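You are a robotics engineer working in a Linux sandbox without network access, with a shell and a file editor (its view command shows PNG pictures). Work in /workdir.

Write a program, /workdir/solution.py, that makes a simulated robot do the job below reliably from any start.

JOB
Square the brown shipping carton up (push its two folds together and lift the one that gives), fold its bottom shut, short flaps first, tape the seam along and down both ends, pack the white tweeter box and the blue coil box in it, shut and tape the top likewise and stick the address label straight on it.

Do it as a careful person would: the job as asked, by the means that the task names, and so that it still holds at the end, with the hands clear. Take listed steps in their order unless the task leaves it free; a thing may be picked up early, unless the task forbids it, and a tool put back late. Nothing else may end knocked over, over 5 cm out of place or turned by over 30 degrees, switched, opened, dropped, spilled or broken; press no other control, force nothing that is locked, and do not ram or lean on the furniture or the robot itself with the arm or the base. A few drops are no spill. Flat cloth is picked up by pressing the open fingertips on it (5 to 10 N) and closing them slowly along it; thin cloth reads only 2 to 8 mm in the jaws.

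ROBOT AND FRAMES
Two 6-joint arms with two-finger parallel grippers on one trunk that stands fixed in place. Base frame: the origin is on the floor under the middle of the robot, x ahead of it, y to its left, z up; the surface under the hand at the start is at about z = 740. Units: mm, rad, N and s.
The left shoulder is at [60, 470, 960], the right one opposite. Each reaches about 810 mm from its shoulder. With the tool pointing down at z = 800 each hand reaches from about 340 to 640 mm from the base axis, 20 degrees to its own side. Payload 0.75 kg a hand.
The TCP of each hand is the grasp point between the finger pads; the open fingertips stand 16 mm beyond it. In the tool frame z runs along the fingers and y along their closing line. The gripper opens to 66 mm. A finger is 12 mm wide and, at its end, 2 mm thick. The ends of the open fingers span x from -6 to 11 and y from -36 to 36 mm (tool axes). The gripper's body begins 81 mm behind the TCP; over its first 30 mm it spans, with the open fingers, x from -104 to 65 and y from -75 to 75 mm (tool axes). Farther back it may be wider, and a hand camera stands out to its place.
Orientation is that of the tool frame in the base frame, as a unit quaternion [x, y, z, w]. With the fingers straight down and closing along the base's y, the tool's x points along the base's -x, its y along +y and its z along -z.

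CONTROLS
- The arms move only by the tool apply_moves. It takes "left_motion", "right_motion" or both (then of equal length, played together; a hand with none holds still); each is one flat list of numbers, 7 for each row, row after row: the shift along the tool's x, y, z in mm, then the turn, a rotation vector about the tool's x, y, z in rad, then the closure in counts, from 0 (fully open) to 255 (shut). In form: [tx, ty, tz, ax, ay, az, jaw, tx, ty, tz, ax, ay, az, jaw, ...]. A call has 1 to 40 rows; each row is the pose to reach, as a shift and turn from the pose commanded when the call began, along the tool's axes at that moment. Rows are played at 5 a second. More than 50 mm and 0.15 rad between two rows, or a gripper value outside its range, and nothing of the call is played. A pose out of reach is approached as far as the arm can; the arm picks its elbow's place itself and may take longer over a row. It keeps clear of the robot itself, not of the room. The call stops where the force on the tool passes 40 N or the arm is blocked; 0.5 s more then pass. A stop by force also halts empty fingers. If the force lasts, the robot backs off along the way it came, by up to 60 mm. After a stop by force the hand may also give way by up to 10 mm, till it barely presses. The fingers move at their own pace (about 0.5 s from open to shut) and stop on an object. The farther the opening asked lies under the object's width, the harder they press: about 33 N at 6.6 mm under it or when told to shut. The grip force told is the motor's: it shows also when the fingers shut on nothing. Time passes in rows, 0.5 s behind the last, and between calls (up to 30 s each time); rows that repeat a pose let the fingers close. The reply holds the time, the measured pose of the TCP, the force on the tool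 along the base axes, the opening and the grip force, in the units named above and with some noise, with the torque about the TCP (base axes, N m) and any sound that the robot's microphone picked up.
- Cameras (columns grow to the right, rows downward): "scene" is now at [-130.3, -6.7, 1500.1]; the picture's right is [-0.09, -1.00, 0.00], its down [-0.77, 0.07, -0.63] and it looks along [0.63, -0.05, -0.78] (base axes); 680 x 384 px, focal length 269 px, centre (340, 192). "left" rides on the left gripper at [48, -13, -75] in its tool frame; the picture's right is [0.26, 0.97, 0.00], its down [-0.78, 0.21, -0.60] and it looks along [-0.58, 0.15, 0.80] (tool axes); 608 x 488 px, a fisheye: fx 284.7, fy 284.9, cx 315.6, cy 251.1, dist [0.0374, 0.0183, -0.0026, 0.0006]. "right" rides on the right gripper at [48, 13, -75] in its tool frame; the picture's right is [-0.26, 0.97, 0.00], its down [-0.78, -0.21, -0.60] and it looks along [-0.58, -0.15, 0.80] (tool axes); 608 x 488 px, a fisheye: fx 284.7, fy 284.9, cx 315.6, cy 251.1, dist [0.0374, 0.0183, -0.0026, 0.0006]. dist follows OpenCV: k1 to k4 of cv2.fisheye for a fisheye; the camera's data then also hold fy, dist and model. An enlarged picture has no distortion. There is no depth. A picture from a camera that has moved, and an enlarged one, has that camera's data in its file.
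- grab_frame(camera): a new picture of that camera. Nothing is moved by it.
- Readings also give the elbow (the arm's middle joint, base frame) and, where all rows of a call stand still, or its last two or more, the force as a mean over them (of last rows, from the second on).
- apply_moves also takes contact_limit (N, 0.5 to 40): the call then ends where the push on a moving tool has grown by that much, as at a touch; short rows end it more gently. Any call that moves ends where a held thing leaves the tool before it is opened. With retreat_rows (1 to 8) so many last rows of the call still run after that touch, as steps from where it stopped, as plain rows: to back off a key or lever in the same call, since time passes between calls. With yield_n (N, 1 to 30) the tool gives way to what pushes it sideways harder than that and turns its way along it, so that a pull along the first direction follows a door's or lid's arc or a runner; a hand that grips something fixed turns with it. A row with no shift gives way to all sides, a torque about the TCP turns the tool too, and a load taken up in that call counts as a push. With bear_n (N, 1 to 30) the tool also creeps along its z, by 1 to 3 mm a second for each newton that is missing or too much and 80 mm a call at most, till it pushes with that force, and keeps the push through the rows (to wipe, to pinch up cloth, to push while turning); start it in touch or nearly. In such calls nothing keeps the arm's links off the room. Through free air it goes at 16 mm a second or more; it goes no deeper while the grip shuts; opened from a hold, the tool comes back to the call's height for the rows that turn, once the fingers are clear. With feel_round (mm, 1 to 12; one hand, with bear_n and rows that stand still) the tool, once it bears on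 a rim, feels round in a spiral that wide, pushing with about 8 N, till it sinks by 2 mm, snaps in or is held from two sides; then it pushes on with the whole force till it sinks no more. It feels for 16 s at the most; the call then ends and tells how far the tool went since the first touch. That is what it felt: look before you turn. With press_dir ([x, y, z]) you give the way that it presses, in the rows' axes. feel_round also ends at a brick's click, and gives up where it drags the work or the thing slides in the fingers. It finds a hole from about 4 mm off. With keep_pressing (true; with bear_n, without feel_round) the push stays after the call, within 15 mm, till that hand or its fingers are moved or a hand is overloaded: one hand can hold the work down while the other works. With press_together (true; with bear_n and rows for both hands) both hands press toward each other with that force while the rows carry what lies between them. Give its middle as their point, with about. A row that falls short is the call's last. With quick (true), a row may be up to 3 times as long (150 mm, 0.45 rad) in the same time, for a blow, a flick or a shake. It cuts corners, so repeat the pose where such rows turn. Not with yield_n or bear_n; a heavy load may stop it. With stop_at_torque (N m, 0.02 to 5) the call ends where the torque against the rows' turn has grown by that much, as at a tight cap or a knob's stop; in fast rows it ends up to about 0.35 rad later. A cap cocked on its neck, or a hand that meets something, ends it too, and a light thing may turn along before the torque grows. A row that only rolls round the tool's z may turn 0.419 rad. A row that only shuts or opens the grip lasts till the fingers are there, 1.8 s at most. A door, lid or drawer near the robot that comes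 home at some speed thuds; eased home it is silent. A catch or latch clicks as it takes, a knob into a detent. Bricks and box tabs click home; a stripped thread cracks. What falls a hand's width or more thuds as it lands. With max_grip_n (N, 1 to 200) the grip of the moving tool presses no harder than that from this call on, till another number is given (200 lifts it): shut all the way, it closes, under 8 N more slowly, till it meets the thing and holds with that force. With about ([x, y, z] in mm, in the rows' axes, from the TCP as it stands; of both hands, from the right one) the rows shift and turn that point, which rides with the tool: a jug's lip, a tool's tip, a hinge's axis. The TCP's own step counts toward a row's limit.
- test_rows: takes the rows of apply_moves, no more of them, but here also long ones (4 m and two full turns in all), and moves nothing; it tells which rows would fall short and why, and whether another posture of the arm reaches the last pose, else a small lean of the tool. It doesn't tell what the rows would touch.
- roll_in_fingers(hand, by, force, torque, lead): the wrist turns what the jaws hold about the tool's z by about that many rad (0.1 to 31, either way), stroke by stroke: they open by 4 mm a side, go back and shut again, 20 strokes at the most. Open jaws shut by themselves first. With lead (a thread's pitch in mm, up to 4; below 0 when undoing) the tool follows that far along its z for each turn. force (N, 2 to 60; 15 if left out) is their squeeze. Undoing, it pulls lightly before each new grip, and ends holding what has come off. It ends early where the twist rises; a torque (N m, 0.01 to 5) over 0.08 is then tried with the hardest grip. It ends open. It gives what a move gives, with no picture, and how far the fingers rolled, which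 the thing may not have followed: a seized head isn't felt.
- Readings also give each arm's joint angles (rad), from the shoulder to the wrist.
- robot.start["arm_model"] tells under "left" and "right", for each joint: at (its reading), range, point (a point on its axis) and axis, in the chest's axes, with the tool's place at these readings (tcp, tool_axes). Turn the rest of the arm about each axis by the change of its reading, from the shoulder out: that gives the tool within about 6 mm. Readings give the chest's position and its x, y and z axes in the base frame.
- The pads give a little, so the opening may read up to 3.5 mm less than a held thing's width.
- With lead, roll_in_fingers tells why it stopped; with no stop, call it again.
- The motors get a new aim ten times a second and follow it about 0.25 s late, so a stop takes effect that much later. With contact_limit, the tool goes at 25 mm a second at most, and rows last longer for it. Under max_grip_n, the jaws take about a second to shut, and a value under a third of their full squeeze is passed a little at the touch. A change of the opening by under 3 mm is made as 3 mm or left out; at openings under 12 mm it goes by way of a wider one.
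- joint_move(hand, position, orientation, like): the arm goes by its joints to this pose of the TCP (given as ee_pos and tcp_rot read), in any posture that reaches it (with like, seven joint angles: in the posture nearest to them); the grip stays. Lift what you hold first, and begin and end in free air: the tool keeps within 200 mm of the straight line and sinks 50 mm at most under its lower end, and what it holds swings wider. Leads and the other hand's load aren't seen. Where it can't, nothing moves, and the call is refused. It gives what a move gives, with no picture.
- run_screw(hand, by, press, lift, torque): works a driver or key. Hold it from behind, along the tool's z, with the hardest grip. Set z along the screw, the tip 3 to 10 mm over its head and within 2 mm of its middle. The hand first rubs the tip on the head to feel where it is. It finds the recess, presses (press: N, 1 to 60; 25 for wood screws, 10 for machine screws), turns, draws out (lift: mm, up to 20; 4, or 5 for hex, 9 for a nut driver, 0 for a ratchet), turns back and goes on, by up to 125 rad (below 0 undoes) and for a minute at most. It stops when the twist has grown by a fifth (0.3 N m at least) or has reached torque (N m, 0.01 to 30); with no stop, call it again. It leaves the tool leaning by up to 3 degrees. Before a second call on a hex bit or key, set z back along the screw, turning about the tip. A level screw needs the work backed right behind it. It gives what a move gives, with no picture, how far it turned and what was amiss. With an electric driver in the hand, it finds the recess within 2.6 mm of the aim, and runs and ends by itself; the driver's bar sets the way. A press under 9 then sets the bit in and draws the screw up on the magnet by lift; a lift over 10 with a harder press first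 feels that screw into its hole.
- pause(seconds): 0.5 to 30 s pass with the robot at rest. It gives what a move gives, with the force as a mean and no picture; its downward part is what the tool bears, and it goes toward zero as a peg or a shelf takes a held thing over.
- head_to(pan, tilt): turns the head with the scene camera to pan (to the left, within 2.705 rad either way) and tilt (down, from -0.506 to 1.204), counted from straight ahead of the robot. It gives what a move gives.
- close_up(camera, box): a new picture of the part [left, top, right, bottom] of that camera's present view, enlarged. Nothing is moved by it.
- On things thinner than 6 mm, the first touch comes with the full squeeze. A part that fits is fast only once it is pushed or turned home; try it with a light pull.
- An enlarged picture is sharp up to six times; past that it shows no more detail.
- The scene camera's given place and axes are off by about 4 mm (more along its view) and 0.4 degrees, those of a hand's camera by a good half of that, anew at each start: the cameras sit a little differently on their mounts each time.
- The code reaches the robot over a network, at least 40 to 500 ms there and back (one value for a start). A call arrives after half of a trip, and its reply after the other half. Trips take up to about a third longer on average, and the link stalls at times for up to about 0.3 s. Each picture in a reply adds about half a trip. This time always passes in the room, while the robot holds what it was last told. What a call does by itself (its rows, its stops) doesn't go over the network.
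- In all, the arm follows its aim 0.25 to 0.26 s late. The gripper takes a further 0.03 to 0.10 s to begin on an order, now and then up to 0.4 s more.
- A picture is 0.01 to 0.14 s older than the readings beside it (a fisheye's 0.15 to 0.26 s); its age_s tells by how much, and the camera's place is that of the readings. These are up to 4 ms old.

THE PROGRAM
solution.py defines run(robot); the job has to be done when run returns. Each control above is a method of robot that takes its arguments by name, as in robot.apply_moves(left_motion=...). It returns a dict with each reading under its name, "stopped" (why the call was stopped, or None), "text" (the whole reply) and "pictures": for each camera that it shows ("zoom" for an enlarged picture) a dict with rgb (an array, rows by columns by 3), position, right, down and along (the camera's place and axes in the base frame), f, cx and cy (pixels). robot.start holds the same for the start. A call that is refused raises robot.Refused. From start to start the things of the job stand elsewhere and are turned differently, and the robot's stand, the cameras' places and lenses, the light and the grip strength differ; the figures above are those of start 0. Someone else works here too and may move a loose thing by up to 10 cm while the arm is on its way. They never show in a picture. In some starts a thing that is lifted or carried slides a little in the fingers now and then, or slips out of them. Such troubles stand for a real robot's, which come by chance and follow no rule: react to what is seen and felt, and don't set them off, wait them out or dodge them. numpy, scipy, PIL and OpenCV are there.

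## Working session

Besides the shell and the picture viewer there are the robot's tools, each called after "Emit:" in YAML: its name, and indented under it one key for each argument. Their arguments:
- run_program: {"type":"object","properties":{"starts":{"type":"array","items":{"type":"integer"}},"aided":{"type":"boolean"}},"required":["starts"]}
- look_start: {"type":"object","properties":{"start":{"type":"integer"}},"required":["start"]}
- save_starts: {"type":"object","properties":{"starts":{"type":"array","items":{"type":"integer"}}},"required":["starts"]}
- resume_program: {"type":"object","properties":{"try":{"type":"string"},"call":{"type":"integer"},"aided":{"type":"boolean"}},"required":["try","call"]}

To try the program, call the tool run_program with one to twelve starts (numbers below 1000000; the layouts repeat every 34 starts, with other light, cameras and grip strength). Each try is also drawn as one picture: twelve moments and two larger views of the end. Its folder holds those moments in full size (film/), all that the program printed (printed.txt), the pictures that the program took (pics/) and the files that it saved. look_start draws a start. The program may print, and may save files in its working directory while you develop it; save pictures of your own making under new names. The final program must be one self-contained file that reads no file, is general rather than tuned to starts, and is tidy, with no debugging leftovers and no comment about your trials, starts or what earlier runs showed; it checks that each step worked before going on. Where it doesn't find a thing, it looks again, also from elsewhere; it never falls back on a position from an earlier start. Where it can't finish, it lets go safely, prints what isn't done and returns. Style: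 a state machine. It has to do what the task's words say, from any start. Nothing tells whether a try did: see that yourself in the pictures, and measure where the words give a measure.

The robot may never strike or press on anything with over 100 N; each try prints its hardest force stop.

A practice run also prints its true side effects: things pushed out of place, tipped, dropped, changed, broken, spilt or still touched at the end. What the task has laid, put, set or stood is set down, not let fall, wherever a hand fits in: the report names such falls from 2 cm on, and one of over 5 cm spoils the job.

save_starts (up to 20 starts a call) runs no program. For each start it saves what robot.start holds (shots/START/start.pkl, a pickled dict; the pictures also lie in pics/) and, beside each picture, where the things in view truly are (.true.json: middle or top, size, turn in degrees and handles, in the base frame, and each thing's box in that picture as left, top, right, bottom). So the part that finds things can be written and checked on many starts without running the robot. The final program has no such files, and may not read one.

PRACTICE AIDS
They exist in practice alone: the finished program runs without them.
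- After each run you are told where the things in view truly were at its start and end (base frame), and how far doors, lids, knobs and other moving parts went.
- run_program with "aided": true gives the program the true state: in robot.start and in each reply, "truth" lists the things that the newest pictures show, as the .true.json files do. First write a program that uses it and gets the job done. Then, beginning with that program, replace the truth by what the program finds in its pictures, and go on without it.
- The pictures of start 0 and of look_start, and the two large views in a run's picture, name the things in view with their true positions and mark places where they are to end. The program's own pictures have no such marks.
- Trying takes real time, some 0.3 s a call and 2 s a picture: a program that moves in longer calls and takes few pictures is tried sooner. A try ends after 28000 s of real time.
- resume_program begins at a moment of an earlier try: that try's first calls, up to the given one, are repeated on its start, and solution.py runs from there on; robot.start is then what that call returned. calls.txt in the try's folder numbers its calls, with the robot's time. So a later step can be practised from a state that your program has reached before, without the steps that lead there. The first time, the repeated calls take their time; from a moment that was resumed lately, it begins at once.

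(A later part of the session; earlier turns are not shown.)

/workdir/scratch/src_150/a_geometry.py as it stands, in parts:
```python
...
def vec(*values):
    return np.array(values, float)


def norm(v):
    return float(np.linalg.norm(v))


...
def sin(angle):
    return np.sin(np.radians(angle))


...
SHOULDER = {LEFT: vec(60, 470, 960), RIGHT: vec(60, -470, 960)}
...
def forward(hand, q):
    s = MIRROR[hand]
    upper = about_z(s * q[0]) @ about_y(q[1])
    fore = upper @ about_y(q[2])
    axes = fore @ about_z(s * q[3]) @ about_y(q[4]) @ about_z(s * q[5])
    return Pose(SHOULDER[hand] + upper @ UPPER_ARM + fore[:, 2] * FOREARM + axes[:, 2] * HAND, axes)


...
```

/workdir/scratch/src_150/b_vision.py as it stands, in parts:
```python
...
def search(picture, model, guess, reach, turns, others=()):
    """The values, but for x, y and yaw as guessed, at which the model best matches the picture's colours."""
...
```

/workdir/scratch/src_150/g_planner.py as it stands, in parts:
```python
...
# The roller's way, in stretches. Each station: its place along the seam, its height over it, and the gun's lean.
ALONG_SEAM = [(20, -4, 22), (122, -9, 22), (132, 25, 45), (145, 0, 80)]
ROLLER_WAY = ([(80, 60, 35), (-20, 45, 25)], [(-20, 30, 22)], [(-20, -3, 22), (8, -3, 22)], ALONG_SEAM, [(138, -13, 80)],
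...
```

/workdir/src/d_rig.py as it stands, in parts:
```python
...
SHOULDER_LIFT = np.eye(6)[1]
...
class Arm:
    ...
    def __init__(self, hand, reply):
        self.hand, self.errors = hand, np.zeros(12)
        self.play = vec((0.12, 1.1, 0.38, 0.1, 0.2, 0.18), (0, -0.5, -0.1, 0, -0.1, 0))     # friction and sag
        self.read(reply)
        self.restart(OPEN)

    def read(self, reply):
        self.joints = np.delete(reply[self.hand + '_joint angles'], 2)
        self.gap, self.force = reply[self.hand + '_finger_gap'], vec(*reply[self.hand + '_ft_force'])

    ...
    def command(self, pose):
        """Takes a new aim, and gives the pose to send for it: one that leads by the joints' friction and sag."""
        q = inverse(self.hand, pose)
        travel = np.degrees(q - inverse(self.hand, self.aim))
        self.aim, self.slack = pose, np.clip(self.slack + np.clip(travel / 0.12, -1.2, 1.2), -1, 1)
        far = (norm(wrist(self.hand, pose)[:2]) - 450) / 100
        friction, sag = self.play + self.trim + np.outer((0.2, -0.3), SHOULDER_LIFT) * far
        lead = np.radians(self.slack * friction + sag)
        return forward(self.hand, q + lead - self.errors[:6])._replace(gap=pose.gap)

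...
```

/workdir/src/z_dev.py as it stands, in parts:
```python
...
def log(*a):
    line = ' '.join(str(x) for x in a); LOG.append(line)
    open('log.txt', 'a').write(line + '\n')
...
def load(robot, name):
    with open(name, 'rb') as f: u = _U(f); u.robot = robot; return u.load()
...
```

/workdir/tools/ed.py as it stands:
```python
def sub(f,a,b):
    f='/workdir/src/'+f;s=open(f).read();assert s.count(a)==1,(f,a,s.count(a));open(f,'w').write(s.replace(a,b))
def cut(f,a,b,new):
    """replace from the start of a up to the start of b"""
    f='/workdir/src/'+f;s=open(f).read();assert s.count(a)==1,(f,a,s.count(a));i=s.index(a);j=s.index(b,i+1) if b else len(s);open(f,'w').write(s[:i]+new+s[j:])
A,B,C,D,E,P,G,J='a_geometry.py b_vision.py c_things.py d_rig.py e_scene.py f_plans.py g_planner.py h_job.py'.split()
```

Emit:
run_program:
  starts: [306,299,303,304]
  aided: true

```text
start 306: the program ran to its end; ended at 417 s after 73 calls; force stops 0; side effects: none; picture: runs/152_start306/film.png
truly, at the start (base frame, mm): brown shipping carton middle [392.0, -290.0, 742.0], turned -74.0 degrees; white tweeter box middle [376.0, -77.0, 769.0], turned 86.0 degrees; brown shipping carton inside top [350.0, -303.0, 818.0], turned -74.0 degrees; blue coil box middle [380.0, 13.0, 765.0], turned 90.0 degrees; address label middle [518.0, 11.0, 815.0], turned -98.0 degrees; orange parts tray middle [378.0, -32.0, 746.0], turned 88.0 degrees; brown shipping carton left bottom flap middle [301.0, -280.0, 748.0], turned to 0.0 degrees (shut 90.0, open 0.0); brown shipping carton front bottom flap middle [307.0, -315.0, 742.0], turned to 0.0 degrees (shut 90.0, open 0.0); brown shipping carton left wall middle [383.0, -257.0, 748.0], turned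 to 2.0 degrees (shut 90.0, open 0.0); brown shipping carton back bottom flap middle [348.0, -459.0, 751.0], turned to 0.0 degrees (shut 90.0, open 0.0); label feeder middle [544.0, 8.0, 777.0], turned -98.0 degrees; brown shipping carton back wall middle [434.0, -434.0, 751.0], turned to 178.0 degrees (shut 90.0, open 0.0); brown shipping carton left top flap middle [464.0, -233.0, 748.0], turned to 0.0 degrees (shut 90.0, open 0.0); brown shipping carton front top flap middle [478.0, -266.0, 742.0], turned to 0.0 degrees (shut 90.0, open 0.0); brown shipping carton back top flap middle [519.0, -410.0, 751.0], turned to 0.0 degrees (shut 90.0, open 0.0); red tape gun middle [435.0, -660.0, 769.0], turned 0.0 degrees
truly, at the end (base frame, mm): brown shipping carton middle [392.0, -290.0, 742.0], turned -74.0 degrees; white tweeter box middle [376.0, -77.0, 769.0], turned 86.0 degrees; brown shipping carton inside top [350.0, -303.0, 818.0], turned -74.0 degrees; blue coil box middle [380.0, 13.0, 765.0], turned 90.0 degrees; address label middle [518.0, 11.0, 815.0], turned -98.0 degrees; red tape gun middle [435.0, -660.0, 769.0], turned 0.0 degrees; brown shipping carton right bottom flap middle [362.0, -492.0, 744.0], turned to -0.0 degrees (shut 90.0, open 0.0); brown shipping carton back bottom flap middle [348.0, -459.0, 751.0], turned to 0.0 degrees (shut 90.0, open 0.0); orange parts tray middle [378.0, -32.0, 746.0], turned 88.0 degrees; lid middle [-130.0, -730.0, 973.0], turned 90.0 degrees; brown shipping carton back wall middle [434.0, -434.0, 751.0], turned to 178.0 degrees (shut 90.0, open 0.0)
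truly, parts that move: brown shipping carton left bottom flap turns from 90 (shut) to 0 (open) degrees: 0 at the start, 0 to 0 on the way, 0 at the end; brown shipping carton front bottom flap turns from 90 (shut) to 0 (open) degrees: 0 at the start, 0 to 0 on the way, 0 at the end; brown shipping carton left wall turns from 90 (shut) to 0 (open) degrees: 2 at the start, 2 to 2 on the way, 2 at the end; brown shipping carton back bottom flap turns from 90 (shut) to 0 (open) degrees: 0 at the start, 0 to 0 on the way, 0 at the end; brown shipping carton back wall turns from 90 (shut) to 0 (open) degrees: 178 at the start, 178 to 178 on the way, 178 at the end; brown shipping carton left top flap turns from 90 (shut) to 0 (open) degrees: 0 at the start, 0 to 0 on the way, 0 at the end; brown shipping carton front top flap turns from 90 (shut) to 0 (open) degrees: 0 at the start, 0 to 0 on the way, 0 at the end; brown shipping carton back top flap turns from 90 (shut) to 0 (open) degrees: 0 at the start, 0 to 0 on the way, 0 at the end

start 299: the program ran to its end; ended at 411 s after 71 calls; force stops 0; side effects: none; picture: runs/152_start299/film.png
truly, at the start (base frame, mm): brown shipping carton middle [383.0, -249.0, 742.0], turned -73.0 degrees; white tweeter box middle [339.0, 22.0, 769.0], turned 93.0 degrees; brown shipping carton inside top [340.0, -262.0, 818.0], turned -73.0 degrees; blue coil box middle [330.0, 111.0, 765.0], turned 97.0 degrees; address label middle [507.0, 14.0, 815.0], turned -123.0 degrees; orange parts tray middle [335.0, 66.0, 746.0], turned 95.0 degrees; label feeder middle [529.0, 0.0, 777.0], turned -123.0 degrees; brown shipping carton left bottom flap middle [291.0, -241.0, 748.0], turned to 0.0 degrees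 (shut 90.0, open 0.0); brown shipping carton left wall middle [372.0, -215.0, 748.0], turned to 2.0 degrees (shut 90.0, open 0.0); brown shipping carton front bottom flap middle [298.0, -275.0, 742.0], turned to 0.0 degrees (shut 90.0, open 0.0); brown shipping carton left top flap middle [453.0, -190.0, 748.0], turned to 0.0 degrees (shut 90.0, open 0.0); brown shipping carton front top flap middle [467.0, -222.0, 742.0], turned to 0.0 degrees (shut 90.0, open 0.0); brown shipping carton back wall middle [428.0, -391.0, 751.0], turned to 178.0 degrees (shut 90.0, open 0.0); brown shipping carton back bottom flap middle [343.0, -418.0, 751.0], turned to 0.0 degrees (shut 90.0, open 0.0); brown shipping carton back top flap middle [512.0, -365.0, 751.0], turned to 0.0 degrees (shut 90.0, open 0.0)
truly, at the end (base frame, mm): brown shipping carton middle [383.0, -249.0, 742.0], turned -73.0 degrees; white tweeter box middle [339.0, 22.0, 769.0], turned 93.0 degrees; brown shipping carton inside top [340.0, -262.0, 818.0], turned -73.0 degrees; blue coil box middle [330.0, 111.0, 765.0], turned 97.0 degrees; address label middle [507.0, 14.0, 815.0], turned -123.0 degrees; orange parts tray middle [335.0, 66.0, 746.0], turned 95.0 degrees; red tape gun middle [460.0, -595.0, 769.0], turned 10.0 degrees; brown shipping carton right bottom flap middle [357.0, -450.0, 744.0], turned to -0.0 degrees (shut 90.0, open 0.0); brown shipping carton back bottom flap middle [343.0, -418.0, 751.0], turned to 0.0 degrees (shut 90.0, open 0.0)
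truly, parts that move: brown shipping carton left bottom flap turns from 90 (shut) to 0 (open) degrees: 0 at the start, 0 to 0 on the way, 0 at the end; brown shipping carton left wall turns from 90 (shut) to 0 (open) degrees: 2 at the start, 2 to 2 on the way, 2 at the end; brown shipping carton front bottom flap turns from 90 (shut) to 0 (open) degrees: 0 at the start, 0 to 0 on the way, 0 at the end; brown shipping carton left top flap turns from 90 (shut) to 0 (open) degrees: 0 at the start, 0 to 0 on the way, 0 at the end; brown shipping carton front top flap turns from 90 (shut) to 0 (open) degrees: 0 at the start, 0 to 0 on the way, 0 at the end; brown shipping carton back wall turns from 90 (shut) to 0 (open) degrees: 178 at the start, 178 to 178 on the way, 178 at the end; brown shipping carton back bottom flap turns from 90 (shut) to 0 (open) degrees: 0 at the start, 0 to 0 on the way, 0 at the end; brown shipping carton back top flap turns from 90 (shut) to 0 (open) degrees: 0 at the start, 0 to 0 on the way, 0 at the end

start 303: the program ran to its end; ended at 496 s after 78 calls; force stops 0; side effects: none; picture: runs/152_start303/film.png
truly, at the start (base frame, mm): white tweeter box middle [393.0, 12.0, 769.0], turned -98.0 degrees; brown shipping carton inside top [453.0, -310.0, 818.0], turned -76.0 degrees; blue coil box middle [384.0, -78.0, 765.0], turned -94.0 degrees; address label middle [530.0, -18.0, 815.0], turned -98.0 degrees; brown shipping carton back bottom flap middle [446.0, -466.0, 751.0], turned to 0.0 degrees (shut 90.0, open 0.0); brown shipping carton front bottom flap middle [410.0, -321.0, 742.0], turned to 0.0 degrees (shut 90.0, open 0.0); brown shipping carton left bottom flap middle [406.0, -286.0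, 748.0], turned to 0.0 degrees (shut 90.0, open 0.0); brown shipping carton back wall middle [533.0, -445.0, 751.0], turned to 178.0 degrees (shut 90.0, open 0.0); brown shipping carton left wall middle [488.0, -265.0, 748.0], turned to 2.0 degrees (shut 90.0, open 0.0); brown shipping carton back top flap middle [619.0, -424.0, 751.0], turned to 0.0 degrees (shut 90.0, open 0.0); brown shipping carton front top flap middle [583.0, -278.0, 742.0], turned to 0.0 degrees (shut 90.0, open 0.0); brown shipping carton left top flap middle [571.0, -245.0, 748.0], turned to 0.0 degrees (shut 90.0, open 0.0); red tape gun middle [470.0, -708.0, 769.0], turned 15.0 degrees
truly, at the end (base frame, mm): white tweeter box middle [393.0, 12.0, 769.0], turned -98.0 degrees; brown shipping carton inside top [453.0, -310.0, 818.0], turned -76.0 degrees; blue coil box middle [384.0, -78.0, 765.0], turned -94.0 degrees; address label middle [530.0, -18.0, 815.0], turned -98.0 degrees; red tape gun middle [470.0, -708.0, 769.0], turned 15.0 degrees; lid middle [-80.0, -780.0, 973.0], turned 90.0 degrees; spray can middle [-80.0, -780.0, 889.0], turned 90.0 degrees; orange parts tray middle [388.0, -33.0, 746.0], turned -96.0 degrees; brown shipping carton back bottom flap middle [446.0, -466.0, 751.0], turned to 0.0 degrees (shut 90.0, open 0.0)
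truly, parts that move: brown shipping carton back bottom flap turns from 90 (shut) to 0 (open) degrees: 0 at the start, 0 to 0 on the way, 0 at the end; brown shipping carton front bottom flap turns from 90 (shut) to 0 (open) degrees: 0 at the start, 0 to 0 on the way, 0 at the end; brown shipping carton left bottom flap turns from 90 (shut) to 0 (open) degrees: 0 at the start, 0 to 0 on the way, 0 at the end; brown shipping carton back wall turns from 90 (shut) to 0 (open) degrees: 178 at the start, 178 to 178 on the way, 178 at the end; brown shipping carton left wall turns from 90 (shut) to 0 (open) degrees: 2 at the start, 2 to 2 on the way, 2 at the end; brown shipping carton back top flap turns from 90 (shut) to 0 (open) degrees: 0 at the start, 0 to 0 on the way, 0 at the end; brown shipping carton front top flap turns from 90 (shut) to 0 (open) degrees: 0 at the start, 0 to 0 on the way, 0 at the end; brown shipping carton left top flap turns from 90 (shut) to 0 (open) degrees: 0 at the start, 0 to 0 on the way, 0 at the end

start 304: the program ran to its end; ended at 492 s after 79 calls; force stops 0; side effects: none; picture: runs/152_start304/film.png
truly, at the start (base frame, mm): brown shipping carton middle [411.0, -246.0, 742.0], turned -82.0 degrees; white tweeter box middle [403.0, 23.0, 769.0], turned 178.0 degrees; brown shipping carton inside top [367.0, -252.0, 818.0], turned -82.0 degrees; blue coil box middle [313.0, 23.0, 765.0], turned -178.0 degrees; address label middle [515.0, -22.0, 815.0], turned -104.0 degrees; brown shipping carton back bottom flap middle [344.0, -407.0, 751.0], turned to 0.0 degrees (shut 90.0, open 0.0); brown shipping carton front bottom flap middle [323.0, -258.0, 742.0], turned to 0.0 degrees (shut 90.0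, open 0.0); brown shipping carton left bottom flap middle [322.0, -223.0, 748.0], turned to 0.0 degrees (shut 90.0, open 0.0); brown shipping carton back wall middle [432.0, -394.0, 751.0], turned to 178.0 degrees (shut 90.0, open 0.0); brown shipping carton left wall middle [406.0, -211.0, 748.0], turned to 2.0 degrees (shut 90.0, open 0.0); orange parts tray middle [358.0, 23.0, 746.0], turned 180.0 degrees; brown shipping carton back top flap middle [520.0, -382.0, 751.0], turned to 0.0 degrees (shut 90.0, open 0.0); brown shipping carton front top flap middle [499.0, -234.0, 742.0], turned to 0.0 degrees (shut 90.0, open 0.0); brown shipping carton left top flap middle [490.0, -199.0, 748.0], turned to 0.0 degrees (shut 90.0, open 0.0); label feeder middle [541.0, -29.0, 777.0], turned -104.0 degrees; red tape gun middle [409.0, -647.0, 769.0], turned -2.0 degrees
truly, at the end (base frame, mm): brown shipping carton middle [411.0, -246.0, 742.0], turned -82.0 degrees; white tweeter box middle [403.0, 23.0, 769.0], turned 178.0 degrees; brown shipping carton inside top [367.0, -252.0, 818.0], turned -82.0 degrees; blue coil box middle [313.0, 23.0, 765.0], turned -178.0 degrees; address label middle [515.0, -22.0, 815.0], turned -104.0 degrees; red tape gun middle [409.0, -647.0, 769.0], turned -2.0 degrees; orange parts tray middle [358.0, 23.0, 746.0], turned 180.0 degrees; brown shipping carton right bottom flap middle [353.0, -441.0, 744.0], turned to -0.0 degrees (shut 90.0, open 0.0)
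truly, parts that move: brown shipping carton back bottom flap turns from 90 (shut) to 0 (open) degrees: 0 at the start, 0 to 0 on the way, 0 at the end; brown shipping carton front bottom flap turns from 90 (shut) to 0 (open) degrees: 0 at the start, 0 to 0 on the way, 0 at the end; brown shipping carton left bottom flap turns from 90 (shut) to 0 (open) degrees: 0 at the start, 0 to 0 on the way, 0 at the end; brown shipping carton back wall turns from 90 (shut) to 0 (open) degrees: 178 at the start, 178 to 178 on the way, 178 at the end; brown shipping carton left wall turns from 90 (shut) to 0 (open) degrees: 2 at the start, 2 to 2 on the way, 2 at the end; brown shipping carton back top flap turns from 90 (shut) to 0 (open) degrees: 0 at the start, 0 to 0 on the way, 0 at the end; brown shipping carton front top flap turns from 90 (shut) to 0 (open) degrees: 0 at the start, 0 to 0 on the way, 0 at the end; brown shipping carton left top flap turns from 90 (shut) to 0 (open) degrees: 0 at the start, 0 to 0 on the way, 0 at the end
```

```bash
cd /workdir/tools; cat > tour.py <<'E'
from lib import *
import glob as gl
np.set_printoptions(precision=2,suppress=True)
for f in sorted(gl.glob('/workdir/runs/152_*/tour.pkl')):
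    R=pickle.load(open(f,'rb'))
    for h in HANDS:
        r=[x for x in R if x[0]==h]; s=''
        for j in range(6):
            far=np.array([x[1] for x in r]); sl=np.array([x[2][j] for x in r]); y=np.array([x[3][j] for x in r])
            A=np.c_[sl,np.ones(len(r))]
            if j==1: A=np.c_[A,sl*far,far]
            c=np.linalg.lstsq(A,y,rcond=None)[0]; s+=' %s~%.2f'%(c,np.std(y-A@c))
        print(f[-12:-9],h[0],s)
R=sum((pickle.load(open(f,'rb')) for f in gl.glob('/workdir/runs/152_*/tour.pkl')),[])
q=np.array([x[4] for x in R]);sl=np.array([x[2] for x in R]);Y_=np.array([x[3] for x in R]);far=np.array([x[1] for x in R])
print('far',far.min(),far.max())
P=[forward(x[0],x[4]) for x in R]
tc=np.array([(norm((p.place-SHOULDER[x[0]])[:2])-450)/100 for p,x in zip(P,R)])
fo=np.sin(q[:,1]+q[:,2]); ti=np.sin(q[:,1]+q[:,2]+q[:,4])
for j,ex in ((1,[far]),(1,[far,tc]),(2,[]),(2,[far]),(2,[fo]),(4,[]),(4,[ti])):
    A=np.stack([sl[:,j],np.ones(len(R))]+[e*k for e in ex for k in (sl[:,j],1)],1);c=np.linalg.lstsq(A,Y_[:,j],rcond=None)[0];print(j,c,np.std(Y_[:,j]-A@c))
E
python3 tour.py
```

```text
299 l  [ 0.16 -0.04]~0.12 [ 1.16 -1.34  0.24 -0.38]~0.14 [ 0.41 -0.44]~0.24 [0.12 0.02]~0.40 [ 0.16 -0.  ]~0.21 [ 0.25 -0.02]~0.33
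299 r  [0.12 0.03]~0.12 [ 1.19 -1.44  0.23 -0.37]~0.16 [ 0.47 -0.35]~0.14 [0.27 0.03]~0.21 [ 0.15 -0.  ]~0.12 [0.15 0.04]~0.20
303 l  [0.05 0.  ]~0.11 [ 1.03 -1.28  0.12 -0.28]~0.19 [ 0.24 -0.36]~0.28 [ 0.17 -0.02]~0.21 [ 0.1  -0.07]~0.23 [0.22 0.04]~0.28
303 r  [0.24 0.03]~0.18 [ 0.93 -1.26  0.12 -0.29]~0.19 [ 0.41 -0.29]~0.21 [0.33 0.12]~0.30 [ 0.17 -0.01]~0.25 [0.22 0.02]~0.36
304 l  [0.12 0.01]~0.11 [ 1.11 -1.35  0.17 -0.37]~0.19 [ 0.35 -0.41]~0.30 [0.29 0.03]~0.23 [ 0.18 -0.04]~0.21 [ 0.26 -0.03]~0.30
304 r  [ 0.11 -0.01]~0.14 [ 1.07 -1.47  0.18 -0.43]~0.14 [ 0.3  -0.32]~0.16 [0.13 0.03]~0.23 [ 0.21 -0.01]~0.15 [0.17 0.05]~0.26
306 l  [ 0.08 -0.  ]~0.10 [ 1.08 -1.4   0.2  -0.27]~0.13 [ 0.34 -0.28]~0.17 [ 0.14 -0.01]~0.28 [ 0.17 -0.09]~0.16 [ 0.2  -0.04]~0.22
306 r  [0.14 0.04]~0.10 [ 1.08 -1.34  0.18 -0.28]~0.18 [ 0.45 -0.3 ]~0.11 [ 0.21 -0.02]~0.25 [ 0.13 -0.02]~0.16 [0.21 0.03]~0.22
far -2.5205430151248986 1.1046416573395266
1 [ 1.08 -1.35  0.18 -0.33] 0.18005678031181407
1 [ 1.05 -1.28  0.14 -0.22  0.03 -0.12] 0.1703577455335407
2 [ 0.37 -0.34] 0.22850975563037024
2 [ 0.34 -0.37 -0.03 -0.02] 0.22658615048804306
2 [ 0.47 -0.07 -0.11 -0.29] 0.22694645649841172
4 [ 0.16 -0.03] 0.1951760769218408
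4 [ 0.12  0.03  0.08 -0.26] 0.1830072275778111
```

```bash
cd /workdir/tools; python3 - <<'E'
from ed import *
sub(D,"vec((0.12, 1.1, 0.38, 0.1, 0.2, 0.18), (0, -0.5, -0.1, 0, -0.1, 0))","vec((0.12, 1.08, 0.38, 0.18, 0.17, 0.2), (0, -1.35, -0.34, 0, -0.04, 0))")
sub(D,"np.outer((0.2, -0.3), SHOULDER_LIFT)","np.outer((0.18, -0.33), SHOULDER_LIFT)")
sub(G,"ALONG_SEAM = [(20, -4, 22), (122, -9, 22), (132, 25, 45), (145, 0, 80)]","ALONG_SEAM = [(20, -4, 22), (150, -6, 22), (152, 12, 45), (145, 0, 80)]      # pressed down, the roller trails by up to 35 mm")
E
cd ..; cat runs/150_start309/printed.txt | cut -c1-700 | tail -12; awk '/STATE take_gun2/{n++} n>=2{print}' runs/150_start309/log.txt | cut -c1-140 | head -70
```

```text
survey 0 | make_room 61 | lay_out 85 | push_open 99 | raise_fold 132 | overbend 134 | stand_up 155 | fold_short 183 | fold_long 217 | hold_flaps 236 | take_gun 256 | tape 269 | check_tape 294 | hold_flaps 297 | take_gun 376 | tape 389 | check_tape 414 | lay_over 417 | stand_up2 442 | pack2 472 | pack: the white box has slipped
pack2 514 | pack2 534 | fold_short2 552 | fold_long2 609 | hold_flaps2 627 | take_gun2 649 | tape2 662 | tape: the right hand has lost what it held
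find_gun2 689 | find_gun: the tape gun cannot be found
find_gun2 731 | find_gun: the tape gun cannot be found
find_gun2 773 | find_gun: the tape gun cannot be found
find_gun2 815 | find_gun: the tape gun cannot be found
find_gun2 857 | find_gun: the tape gun cannot be found
find_gun2 899 | find_gun: the tape gun cannot be found
find_gun2 941 | fetch_gun2 981 | shove_gun2 981 | shove_gun: the tape gun cannot be found
calls 1018
```

View /workdir/runs/150_start309/film.png

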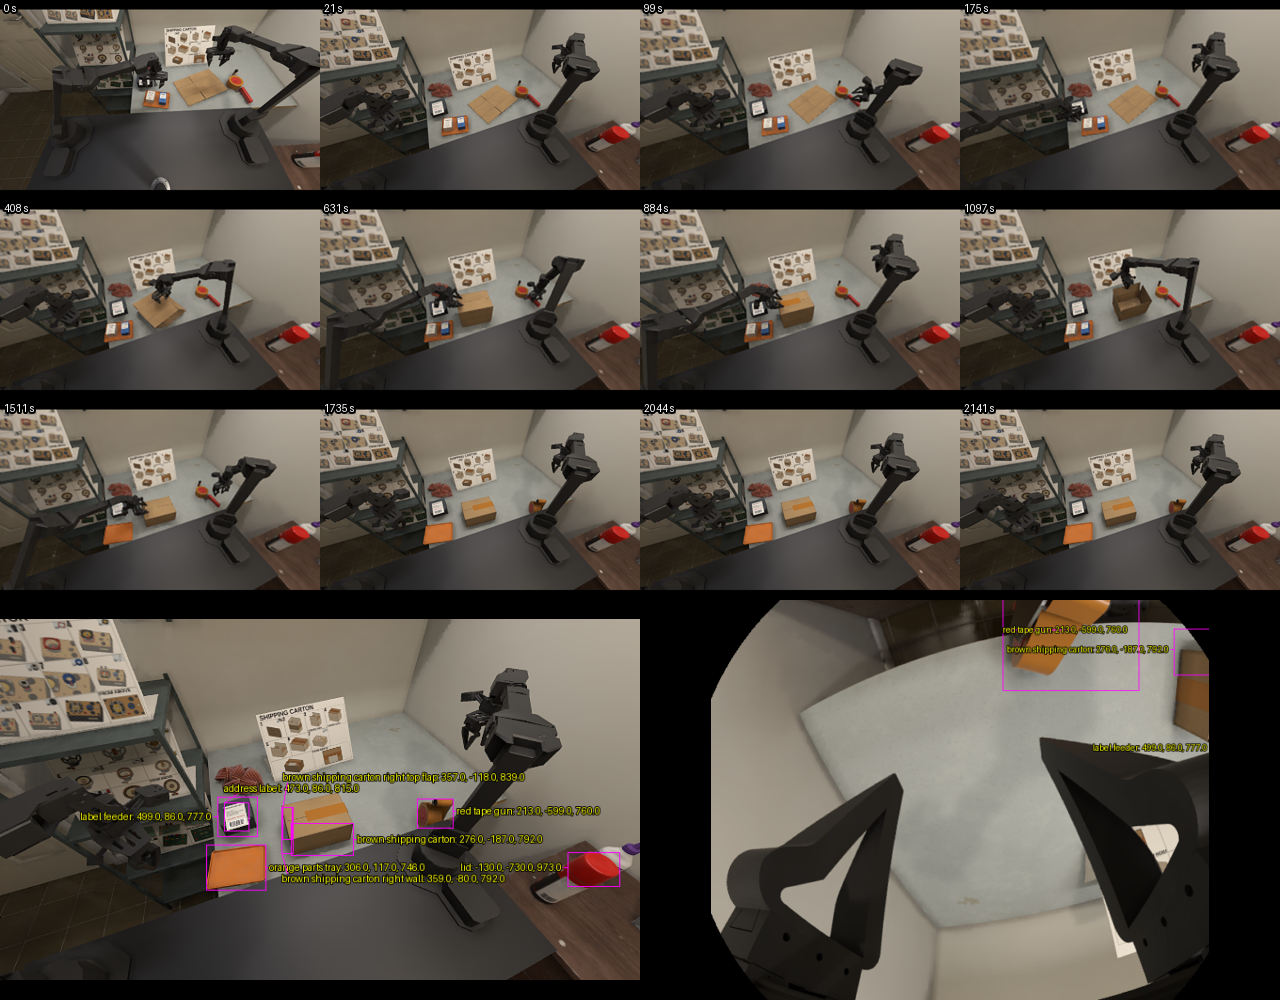

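```bash
cd /workdir; awk '/STATE take_gun2/{f=1} f{print}' runs/150_start309/log.txt | cut -c1-140 | head -40; echo; grep -h -B6 "left the tool" runs/150_start30[24]/log.txt runs/150_start310/log.txt | cut -c1-120; grep -n "def gun_plan" -A16 src/f_plans.py; grep -n "def arming" -A12 src/g_planner.py
```

```text
STATE take_gun2 649 t=1505
  see 650 tape g 300,-669,5 0.78/47 
  m 651 r 296,-670,851 lag -4,-0,9 g66 F1,-2,5
  see 653 tape g 302,-672,6 0.72/86 
  see 654 carton 349,-189,-93,90,90,90,90,90 1.00/110 bb=90 bt=90 bw=90 fb=90 ft=90 lb=90 lt=90 lw=90 rt=90 rw=90 C 276,-186,792 y87 t90 I 3
  m 655 r 302,-674,775 lag -0,-1,8 g66 F1,0,7
  m 656 r 300,-673,771 lag -2,-1,4 g66 F-7,8,4
  m 657 r 301,-674,768 lag -1,-2,1 g66 F-8,7,2
  m 658 r 302,-674,767 lag 0,-2,0 g66 F0,-1,4
  m 659 r 301,-672,752 lag -1,0,-0 g66 F1,-2,6
  m 660 r 302,-672,751 lag 0,0,-1 g22 F-1,1,6
  m 662 r 433,-559,1116 lag -1,4,2 g22 F1,-1,-13
STATE tape2 662 t=1535
  gun 664 0.39/42 in -13,-39,254 at 491,-597,882 lean 18 side 17 err -2,-5,-2
  m 666 r 369,-237,1107 lag 4,5,-13 g22 F-13,-7,-12
  gun 668 0.70/71 in -18,-44,263 at 355,-169,880 lean 24 side 1 err -6,1,2
  m 669 r 371,-227,1106 lag 5,6,-12 g22 F-15,-7,-15
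  gun 671 0.73/72 in -20,-44,264 at 352,-168,875 lean 22 side 0 err -5,1,2
  m 672 r 363,-253,1087 lag -2,9,1 g22 F14,7,4
  gun 674 0.70/63 in -19,-32,254 at 349,-190,856 lean 23 side 1 err -3,0,-1
  m 676 r 347,-573,917 lag 1,1,-4 g22 F-8,8,0
  gun 678 0.76/74 in -15,-41,255 at 337,-342,849 lean 82 side -0 err -6,2,2
  m 679 r 350,-560,913 lag 1,-3,2 g22 F10,-13,-13
  gun 681 0.69/68 in -17,-37,250 at 343,-331,838 lean 80 side 0 err -5,2,2
  m 682 r 351,-532,1070 lag -0,1,4 g22 F0,-1,-12
  ! 683 stopped in row 11 (right hand): the held thing left the tool; the commanded pose is now the measured one
  m 683 r 441,-567,1102 lag 0,0,0 g0 F-1,0,-2
  m 684 l 356,-118,851 lag 1,-2,4 g66 F-9,12,-1
  m 685 l 356,-92,895 lag -1,-3,-1 g66 F11,-14,-6
  m 686 l 240,228,1026 lag 0,-2,2 g66 F7,-8,1
  m 688 r 302,-740,1038 lag 2,-1,-6 g0 F9,-9,7
STATE find_gun2 689 t=1602
  m 690 l 241,231,1027 lag 1,1,3 g66 F-7,7,-4
  m 691 r 295,-738,1054 lag -5,3,10 g0 F-8,11,-9
  see 693 tape g 273,-554,-113,-0,1 0.12/8 
  see 694 tape g 214,-568,-50,180,3 0.29/14 
  see 695 tape g 196,-524,-77,-90,-21 0.00/0 
  see 696 tape g 266,-717,119,-90,49 0.19/12 
  see 697 tape g 299,-771,122,91,-7 0.18/8 
  see 698 tape g 410,122,-174,0,0 0.00/0 

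  m 192 l 374,-12,954 lag 3,2,-0 g66 F2,-2,6 r 357,-328,966 lag 1,-1,3 g66 F1,-1,6
  m 193 l 371,-13,953 lag -0,1,-2 g66 F-7,8,-0 r 356,-327,963 lag -0,0,-0 g66 F2,0,7
  m 194 l 369,-15,955 lag -2,-1,-0 g66 F9,-10,-2
  m 195 l 370,-14,956 lag -1,-0,1 g66 F5,-7,-4
  m 196 l 373,-75,873 lag 4,-2,7 g66 F12,-21,-1 r 358,-263,876 lag -1,5,2 g66 F2,2,10
  m 197 l 375,-67,868 lag 8,4,-3 g31 F10,-13,0 r 359,-266,875 lag 1,1,0 g31 F11,4,1
  ! 198 stopped in row 4 (right hand): the held thing left the tool; the commanded pose is now the measured one
--
  m 481 r 386,91,842 lag 2,-1,3 g66 F-15,-22,-1
  see 483 blue 383,93,-19 1.00/82 
  m 484 r 385,92,799 lag 2,-0,2 g66 F3,4,5
  m 485 r 383,92,796 lag 0,-1,-1 g66 F-15,-23,2
  m 486 r 383,93,766 lag -0,0,1 g66 F4,5,4
  m 487 r 382,91,762 lag -1,-1,-3 g49 F-5,-8,3
  ! 488 stopped in row 6 (right hand): the held thing left the tool; the commanded pose is now the measured one
--
  m 545 l 375,-34,882 lag -0,2,1 g66 F2,-1,7 r 356,-352,891 lag 0,-3,2 g66 F1,-0,7
  m 546 l 374,-35,881 lag -2,0,-1 g66 F-8,13,2 r 355,-349,889 lag -0,-0,-0 g66 F2,-1,6
  m 547 l 375,-36,880 lag -1,-1,-1 g66 F-10,15,2
  m 548 l 376,-36,880 lag 0,0,-1 g66 F-7,13,1
  m 549 l 374,-96,797 lag 1,-2,5 g66 F10,-14,0 r 360,-288,802 lag 1,2,1 g66 F3,4,7
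  m 550 l 371,-92,799 lag 1,1,2 g31 F13,-21,-7 r 359,-292,800 lag 1,-3,-1 g31 F4,3,0
  ! 551 stopped in row 4 (right hand): the held thing left the tool; the commanded pose is now the measured one
--
  m 721 r 390,-693,768 lag 3,2,1 g66 F0,-1,4
  m 722 r 391,-693,767 lag 3,2,0 g66 F1,-2,6
  m 723 r 388,-693,766 lag 1,2,-1 g66 F2,-1,4
  m 724 r 386,-693,766 lag -1,2,-1 g66 F10,-7,-6
  m 725 r 387,-694,753 lag -1,1,1 g66 F1,1,5
  m 726 r 387,-693,751 lag -1,1,-1 g22 F-0,1,6
  ! 727 stopped in row 7 (right hand): the held thing left the tool; the commanded pose is now the measured one
--
  m 188 r 361,-342,1031 lag 0,-4,3 g66 F10,2,5
  see 191 carton 349,-170,-91,-2,0,-3,-12,89 0.99/349 bb=-10 bw=91 ft=2 lw=89 rw=89 C 266,-170,866 y-92 t90 I 343,-173,9
  m 192 l 372,-16,957 lag 0,0,2 g66 F2,-3,6 r 361,-331,965 lag 0,-2,1 g66 F2,-1,7
  m 193 l 370,-16,955 lag -1,-0,-0 g66 F-9,14,-3 r 360,-329,963 lag -0,0,-0 g66 F-7,-3,-0
  m 194 l 368,-79,873 lag -1,-4,8 g66 F9,-17,-2 r 361,-265,877 lag -1,6,3 g66 F2,3,8
  m 195 l 369,-71,868 lag 1,3,-3 g29 F13,-18,-4 r 362,-271,876 lag 1,-1,1 g30 F4,-2,1
  ! 196 stopped in row 4 (right hand): the held thing left the tool; the commanded pose is now the measured one
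--
  gun 266 0.90/66 in -35,-22,239 at 355,-162,930 lean 25 side 0 err 8,6,-1
  m 268 r 306,-536,992 lag -3,-2,-5 g22 F-6,10,-3
  gun 270 0.68/54 in -24,-41,247 at 331,-312,919 lean 80 side -0 err 9,5,2
  m 271 r 313,-528,981 lag -2,-1,-3 g22 F-1,-4,2
  gun 273 0.71/53 in -24,-37,249 at 345,-304,911 lean 81 side -0 err 8,6,3
  m 274 r 314,-514,1139 lag -3,-7,-2 g23 F1,-1,-11
  ! 275 stopped in row 25 (right hand): the held thing left the tool; the commanded pose is now the measured one
--
  see 610 carton 349,-185,-93,-0,1,1,-12,90 0.99/332 bb=90 bt=-10 bw=90 lb=90 lw=90 rb=90 rw=90 C 267,-185,792 y87 t90 I
  m 611 l 374,-30,879 lag 1,1,-2 g66 F1,-1,5 r 359,-339,895 lag 1,4,5 g66 F2,0,7
  m 612 l 371,-30,878 lag -3,0,-4 g66 F12,-17,-2 r 356,-339,890 lag -2,5,0 g66 F-1,-1,3
  m 613 l 372,-30,879 lag -2,1,-2 g66 F-1,0,-8 r 357,-340,890 lag -1,4,0 g66 F-11,-3,-2
  m 614 l 374,-31,882 lag 0,-1,1 g66 F1,-4,-6 r 360,-341,895 lag 2,2,6 g66 F8,3,-4
  m 615 l 373,-93,799 lag 2,-3,7 g66 F6,-11,3 r 362,-277,805 lag 1,8,4 g66 F4,3,8
  ! 616 stopped in row 4 (left hand): the held thing left the tool; the commanded pose is now the measured one
  m 616 l 376,-84,793 lag 0,0,0 g30 F5,-8,0 r 362,-283,803 lag 0,0,0 g30 F-2,-2,-2
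  ! 617 stopped in row 4 (right hand): the held thing left the tool; the commanded pose is now the measured one
--
  m 284 l 333,-58,954 lag -1,2,2 g66 F1,-3,7 r 319,-372,966 lag -0,-1,3 g66 F1,-1,7
  m 285 l 333,-59,949 lag -0,1,-3 g66 F-9,16,-0 r 318,-370,962 lag -1,1,-1 g66 F-9,-3,-4
  m 286 l 333,-61,951 lag -0,-1,-1 g66 F-9,17,-2 r 318,-369,962 lag -1,1,-1 g66 F-9,-2,-7
  m 287 r 319,-371,963 lag 0,-1,0 g66 F-9,-4,-6
  m 288 l 333,-120,871 lag 2,-1,8 g66 F11,-24,-2 r 322,-308,876 lag 1,4,2 g66 F0,3,10
  m 289 l 333,-114,868 lag 4,3,-2 g32 F11,-20,-1 r 322,-311,875 lag 1,0,-0 g31 F5,0,0
  ! 290 stopped in row 3 (right hand): the held thing left the tool; the commanded pose is now the measured one
--
  m 385 r 255,-745,765 lag 3,2,-2 g66 F2,-2,6
  m 386 r 253,-745,765 lag 1,2,-2 g66 F6,-8,-6
  m 387 r 250,-745,764 lag -2,2,-3 g66 F7,-10,-8
  m 388 r 253,-749,768 lag 1,-2,1 g66 F-0,2,-10
  m 389 r 254,-752,753 lag 2,-5,1 g66 F1,-2,6
  m 390 r 254,-751,752 lag 2,-4,-0 g22 F-3,3,7
  ! 391 stopped in row 5 (right hand): the held thing left the tool; the commanded pose is now the measured one
149:def gun_plan(values, roll=0, draw=None):
150-    """The right hand takes the gun by its handle and raises it, drawing its roller along the table, till it hangs in line."""
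151-    frame, draw = Frame(values), draw or np.clip(norm(values[:2] - SHOULDER[RIGHT][:2]) - 280, 30, 170)
152-    arc = [Pose(frame(245 - 245 * cos(rise) + 28 * sin(rise) - draw * min(rise / 40, 1), 0, 245 * sin(rise) + 28 * cos(rise)),
153-                tool(frame.yaw, tilt, roll), 0) for rise, tilt in ((0, 0), (15, 0), (30, 5), (40, 20), (48, 41), (62, 28), (76, 13))]
154-    return {RIGHT: [shifted(arc[0], Z * 90, OPEN), shifted(arc[0], 0, OPEN), *arc[1:], shifted(arc[-1], Z * 40),
155-                    Pose(vec(430, -560, 1130), tool(frame.yaw, 10, roll), 0)]}
156-
157-
158-def shove_plan(start, goal, lean, along, tilt, roll):
159-    """The right hand takes the lying gun by its handle and slides it to the goal."""
160-    stations = [(0, 90, 46), (0, 0, 46), *((gone, 0, 0) for gone in (0.25, 0.5, 0.75, 1)), (1, 0, 46), (1, 90, 46)]
161-    frames = [(Frame(start + (goal - start) * gone), up, gap) for gone, up, gap in stations]
162-    return {RIGHT: [Pose(frame(along, 0, 28 + up), turn(frame.u, lean) @ tool(frame.yaw, tilt, roll), gap)
163-                    for frame, up, gap in frames]}
164-
165-
99:    def arming(self, values):
100-        return self.suit(functools.partial(gun_plan, values), [()], TAPE_GUN)
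101-
102-    def fetching(self, values, roll):
103-        """The way to take up the gun wherever it lies."""
104-        return self.suit(functools.partial(gun_plan, values, roll), [(None,), (110,), (180,), (250,), (320,), (30,)], TAPE_GUN)
105-
106-    def shoving(self, values, home):
107-        """The way to slide the gun toward its place, as far as it goes."""
108-        start, (tape, _, plate, *_) = values[:3], resting_gun(values)
109-        grips = [grip for grip in itertools.product((0, 20, -20), (0, 20, 35, -35), (0, -15, -25, 25, 45), (0, 180))
110-                 if clearance(skeleton([tape, plate]), gripper(shove_plan(start, start, *grip)[RIGHT][1])) > 3]
111-
```

```bash
cd /workdir; grep -h "left the tool" -A1 runs/1[2-5]*/log.txt | grep -v "^--" | grep " m " | cut -c1-70 | sort -u -k4 | head -60; python3 - <<'E'
import glob,re,collections
c=collections.Counter()
for f in sorted(glob.glob('/workdir/runs/1[2-5]*/log.txt')):
    st=None;k=0
    L=open(f).read().split('\n')
    if not L or not L[0].startswith('STATE survey'): continue
    c['runs']+=1
    for l in L:
        if l.startswith('STATE'): st=l.split()[1];k=0
        if l.startswith('  m '): k+=1
        if 'left the tool' in l: c[st,k,re.search(r'row (\d+)',l)[1]]+=1
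for k in sorted(c,key=str): print(k,c[k])
E
```

```text
  m 391 r 248,-752,812 lag 0,0,0 g0 F1,-2,2
  m 822 r 291,-726,817 lag 0,0,0 g0 F1,-1,2
  m 420 r 295,-477,1064 lag 0,0,0 g0 F1,-3,0
  m 314 r 306,-501,1048 lag 0,0,0 g0 F0,-1,0
  m 84 l 308,26,747 lag 0,0,0 g0 F-2,2,0
  m 505 r 308,47,855 lag 0,0,0 g37 F-5,-16,-1
  m 300 r 310,-751,817 lag 0,0,0 g0 F2,-1,1
  m 80 l 310,101,747 lag 0,0,0 g0 F-4,6,-0
  m 683 r 312,-744,823 lag 0,0,0 g0 F1,-2,0
  m 302 l 321,-82,868 lag 0,0,0 g29 F-6,14,-4 r 335,-281,874 lag 0,0,0
  m 303 l 323,-77,866 lag 0,0,0 g22 F-6,12,-1 r 338,-284,875 lag 0,0,0
  m 82 l 323,107,747 lag 0,0,0 g0 F-4,5,-0
  m 725 l 325,-107,800 lag 0,0,0 g28 F-6,14,-1 r 338,-307,802 lag 0,0,
  m 726 l 327,-103,799 lag 0,0,0 g22 F-6,15,0 r 337,-311,801 lag 0,0,0
  m 731 l 327,-105,797 lag 0,0,0 g22 F-6,12,-1 r 338,-311,802 lag 0,0,
  m 730 l 327,-109,799 lag 0,0,0 g30 F-1,2,-0 r 339,-307,802 lag 0,0,0
  m 460 l 329,-109,869 lag 0,0,0 g24 F-4,8,1 r 323,-318,876 lag 0,0,0 
  m 81 l 331,202,747 lag 0,0,0 g0 F2,-2,0
  m 290 l 333,-106,869 lag 0,0,0 g25 F-5,8,1 r 322,-312,881 lag 0,0,0 
  m 305 l 334,-114,866 lag 0,0,0 g31 F-7,14,-0 r 328,-314,875 lag 0,0,
  m 606 r 334,-659,845 lag 0,0,0 g0 F1,-1,2
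  m 306 l 335,-110,866 lag 0,0,0 g29 F-5,7,1 r 330,-316,878 lag 0,0,0 
  m 247 l 336,-110,866 lag 0,0,0 g31 F-1,2,0 r 331,-309,874 lag 0,0,0 
  m 248 l 338,-108,866 lag 0,0,0 g30 F-0,2,2 r 334,-313,874 lag 0,0,0 
  m 249 l 341,-105,868 lag 0,0,0 g25 F-1,3,2 r 336,-313,880 lag 0,0,0 
  m 507 r 341,72,838 lag 0,0,0 g38 F-12,-28,-0
  m 197 l 343,-100,867 lag 0,0,0 g25 F1,-3,2 r 340,-307,885 lag 0,0,0 
  m 204 l 345,-101,867 lag 0,0,0 g24 F1,-2,2 r 340,-307,883 lag 0,0,0 
  m 211 l 346,-96,866 lag 0,0,0 g24 F-6,11,3 r 344,-302,886 lag 0,0,0 
  m 225 l 347,-109,866 lag 0,0,0 g34 F1,1,-0 r 345,-310,873 lag 0,0,0 
  m 226 l 348,-106,866 lag 0,0,0 g28 F1,1,2 r 346,-312,874 lag 0,0,0 g
  m 231 l 354,-62,866 lag 0,0,0 g21 F5,-7,2 r 350,-271,878 lag 0,0,0 g
  m 727 r 354,-694,838 lag 0,0,0 g0 F1,-2,1
  m 227 l 354,-83,868 lag 0,0,0 g22 F-8,13,-0 r 350,-291,875 lag 0,0,0
  m 204 l 355,-62,869 lag 0,0,0 g21 F-6,8,-0 r 350,-271,879 lag 0,0,0 
  m 214 l 356,-60,868 lag 0,0,0 g21 F-4,5,0 r 346,-267,880 lag 0,0,0 g
  m 219 l 356,-71,871 lag 0,0,0 g31 F2,-6,3 r 346,-271,873 lag 0,0,0 g
  m 611 l 356,-86,797 lag 0,0,0 g22 F4,-8,1 r 344,-295,801 lag 0,0,0 g
  m 216 l 357,-60,868 lag 0,0,0 g21 F3,-7,1 r 348,-267,880 lag 0,0,0 g
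  m 248 l 357,-77,872 lag 0,0,0 g17 F4,-6,1 r 358,-286,876 lag 0,0,0 g
  m 211 l 357,-88,865 lag 0,0,0 g31 F1,-1,2 r 351,-287,874 lag 0,0,0 g
  m 624 l 357,-91,795 lag 0,0,0 g29 F5,-8,0 r 351,-292,801 lag 0,0,0 g
  m 243 l 358,-62,867 lag 0,0,0 g20 F4,-6,1 r 352,-272,876 lag 0,0,0 g
  m 604 l 358,-85,794 lag 0,0,0 g22 F2,-2,1 r 347,-293,803 lag 0,0,0 g
  m 226 l 358,-87,877 lag 0,0,0 g31 F3,-7,1 r 355,-285,874 lag 0,0,0 g
  m 224 l 358,-90,871 lag 0,0,0 g29 F2,-5,1 r 358,-291,873 lag 0,0,0 g
  m 81 l 358,202,747 lag 0,0,0 g0 F-2,1,-0
  m 1008 l 359,-77,794 lag 0,0,0 g23 F5,-8,1 r 344,-284,804 lag 0,0,0 
  m 224 l 359,-83,864 lag 0,0,0 g22 F2,-2,2 r 354,-289,878 lag 0,0,0 g
  m 535 l 359,-84,795 lag 0,0,0 g22 F0,-0,1 r 356,-292,802 lag 0,0,0 g
  m 220 l 360,-64,869 lag 0,0,0 g21 F3,-6,2 r 347,-273,875 lag 0,0,0 g
  m 226 l 360,-67,870 lag 0,0,0 g30 F4,-4,1 r 350,-267,874 lag 0,0,0 g
  m 223 l 361,-63,869 lag 0,0,0 g22 F4,-6,2 r 353,-271,876 lag 0,0,0 g
  m 559 l 361,-78,794 lag 0,0,0 g22 F1,-4,1 r 353,-285,801 lag 0,0,0 g
  m 227 l 361,-80,875 lag 0,0,0 g17 F4,-5,4 r 358,-290,876 lag 0,0,0 g
  m 222 l 361,-81,870 lag 0,0,0 g21 F-4,6,0 r 362,-287,879 lag 0,0,0 g
  m 236 l 361,-82,868 lag 0,0,0 g25 F4,-5,4 r 358,-287,886 lag 0,0,0 g
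  m 222 l 362,-78,869 lag 0,0,0 g21 F3,-5,3 r 359,-286,877 lag 0,0,0 g
  m 677 l 362,-83,794 lag 0,0,0 g23 F7,-9,0 r 347,-290,802 lag 0,0,0 g
  m 203 l 362,-87,865 lag 0,0,0 g31 F4,-8,2 r 356,-286,874 lag 0,0,0 g
('fold_short', 12, '3') 1
('fold_short', 12, '4') 2
('fold_short', 12, '5') 1
('fold_short', 13, '3') 1
('fold_short', 13, '4') 2
('fold_short', 13, '5') 1
('fold_short', 14, '3') 1
('fold_short', 14, '4') 2
('fold_short', 15, '4') 1
('fold_short', 16, '3') 3
('fold_short', 16, '4') 3
('fold_short', 17, '3') 1
('fold_short', 17, '5') 2
('fold_short', 19, '4') 1
('fold_short', 23, '4') 1
('fold_short', 24, '3') 1
('fold_short', 26, '3') 1
('fold_short', 5, '3') 2
('fold_short', 5, '4') 5
('fold_short', 5, '5') 1
('fold_short', 6, '3') 7
('fold_short', 6, '4') 14
('fold_short', 6, '5') 1
('fold_short', 7, '3') 6
('fold_short', 7, '4') 17
('fold_short', 7, '5') 4
('fold_short', 8, '3') 19
('fold_short', 8, '4') 13
('fold_short', 8, '5') 3
('fold_short2', 12, '4') 1
('fold_short2', 12, '5') 1
('fold_short2', 13, '3') 1
('fold_short2', 13, '4') 1
('fold_short2', 14, '3') 1
('fold_short2', 14, '4') 2
('fold_short2', 15, '3') 4
('fold_short2', 15, '4') 5
('fold_short2', 16, '3') 3
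('fold_short2', 16, '4') 6
('fold_short2', 17, '3') 7
('fold_short2', 17, '4') 6
('fold_short2', 17, '5') 2
('fold_short2', 22, '4') 2
('fold_short2', 23, '3') 2
('fold_short2', 23, '4') 2
('fold_short2', 24, '3') 3
('fold_short2', 24, '4') 5
('fold_short2', 24, '5') 1
('fold_short2', 25, '3') 5
('fold_short2', 25, '4') 4
('fold_short2', 26, '3') 4
('fold_short2', 26, '4') 11
('fold_short2', 26, '5') 1
('fold_short2', 27, '3') 5
('fold_short2', 27, '4') 6
('fold_short2', 27, '5') 1
('fold_short2', 28, '3') 9
('fold_short2', 28, '4') 5
('fold_short2', 29, '3') 7
('fold_short2', 29, '4') 2
('fold_short2', 30, '3') 2
('fold_short2', 30, '4') 1
('fold_short2', 30, '5') 1
('fold_short2', 31, '3') 1
('make_room', 6, '10') 1
('make_room', 6, '13') 1
('make_room', 6, '4') 1
('make_room', 6, '8') 2
('make_room', 7, '11') 2
('make_room', 7, '6') 1
('make_room', 7, '9') 1
('make_room', 8, '10') 1
('make_room', 8, '7') 1
('pack2', 18, '7') 1
('pack2', 4, '6') 1
('pack2', 5, '6') 1
('take_gun', 7, '5') 1
('take_gun', 7, '6') 1
('take_gun2', 7, '6') 2
('take_gun2', 7, '7') 1
('take_gun2', 7, '8') 1
('tape', 2, '8') 1
('tape', 3, '4') 1
('tape', 5, '14') 1
('tape', 6, '25') 1
('tape2', 5, '17') 1
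('tape2', 5, '19') 1
('tape2', 5, '21') 1
('tape2', 6, '11') 1
runs 106
```

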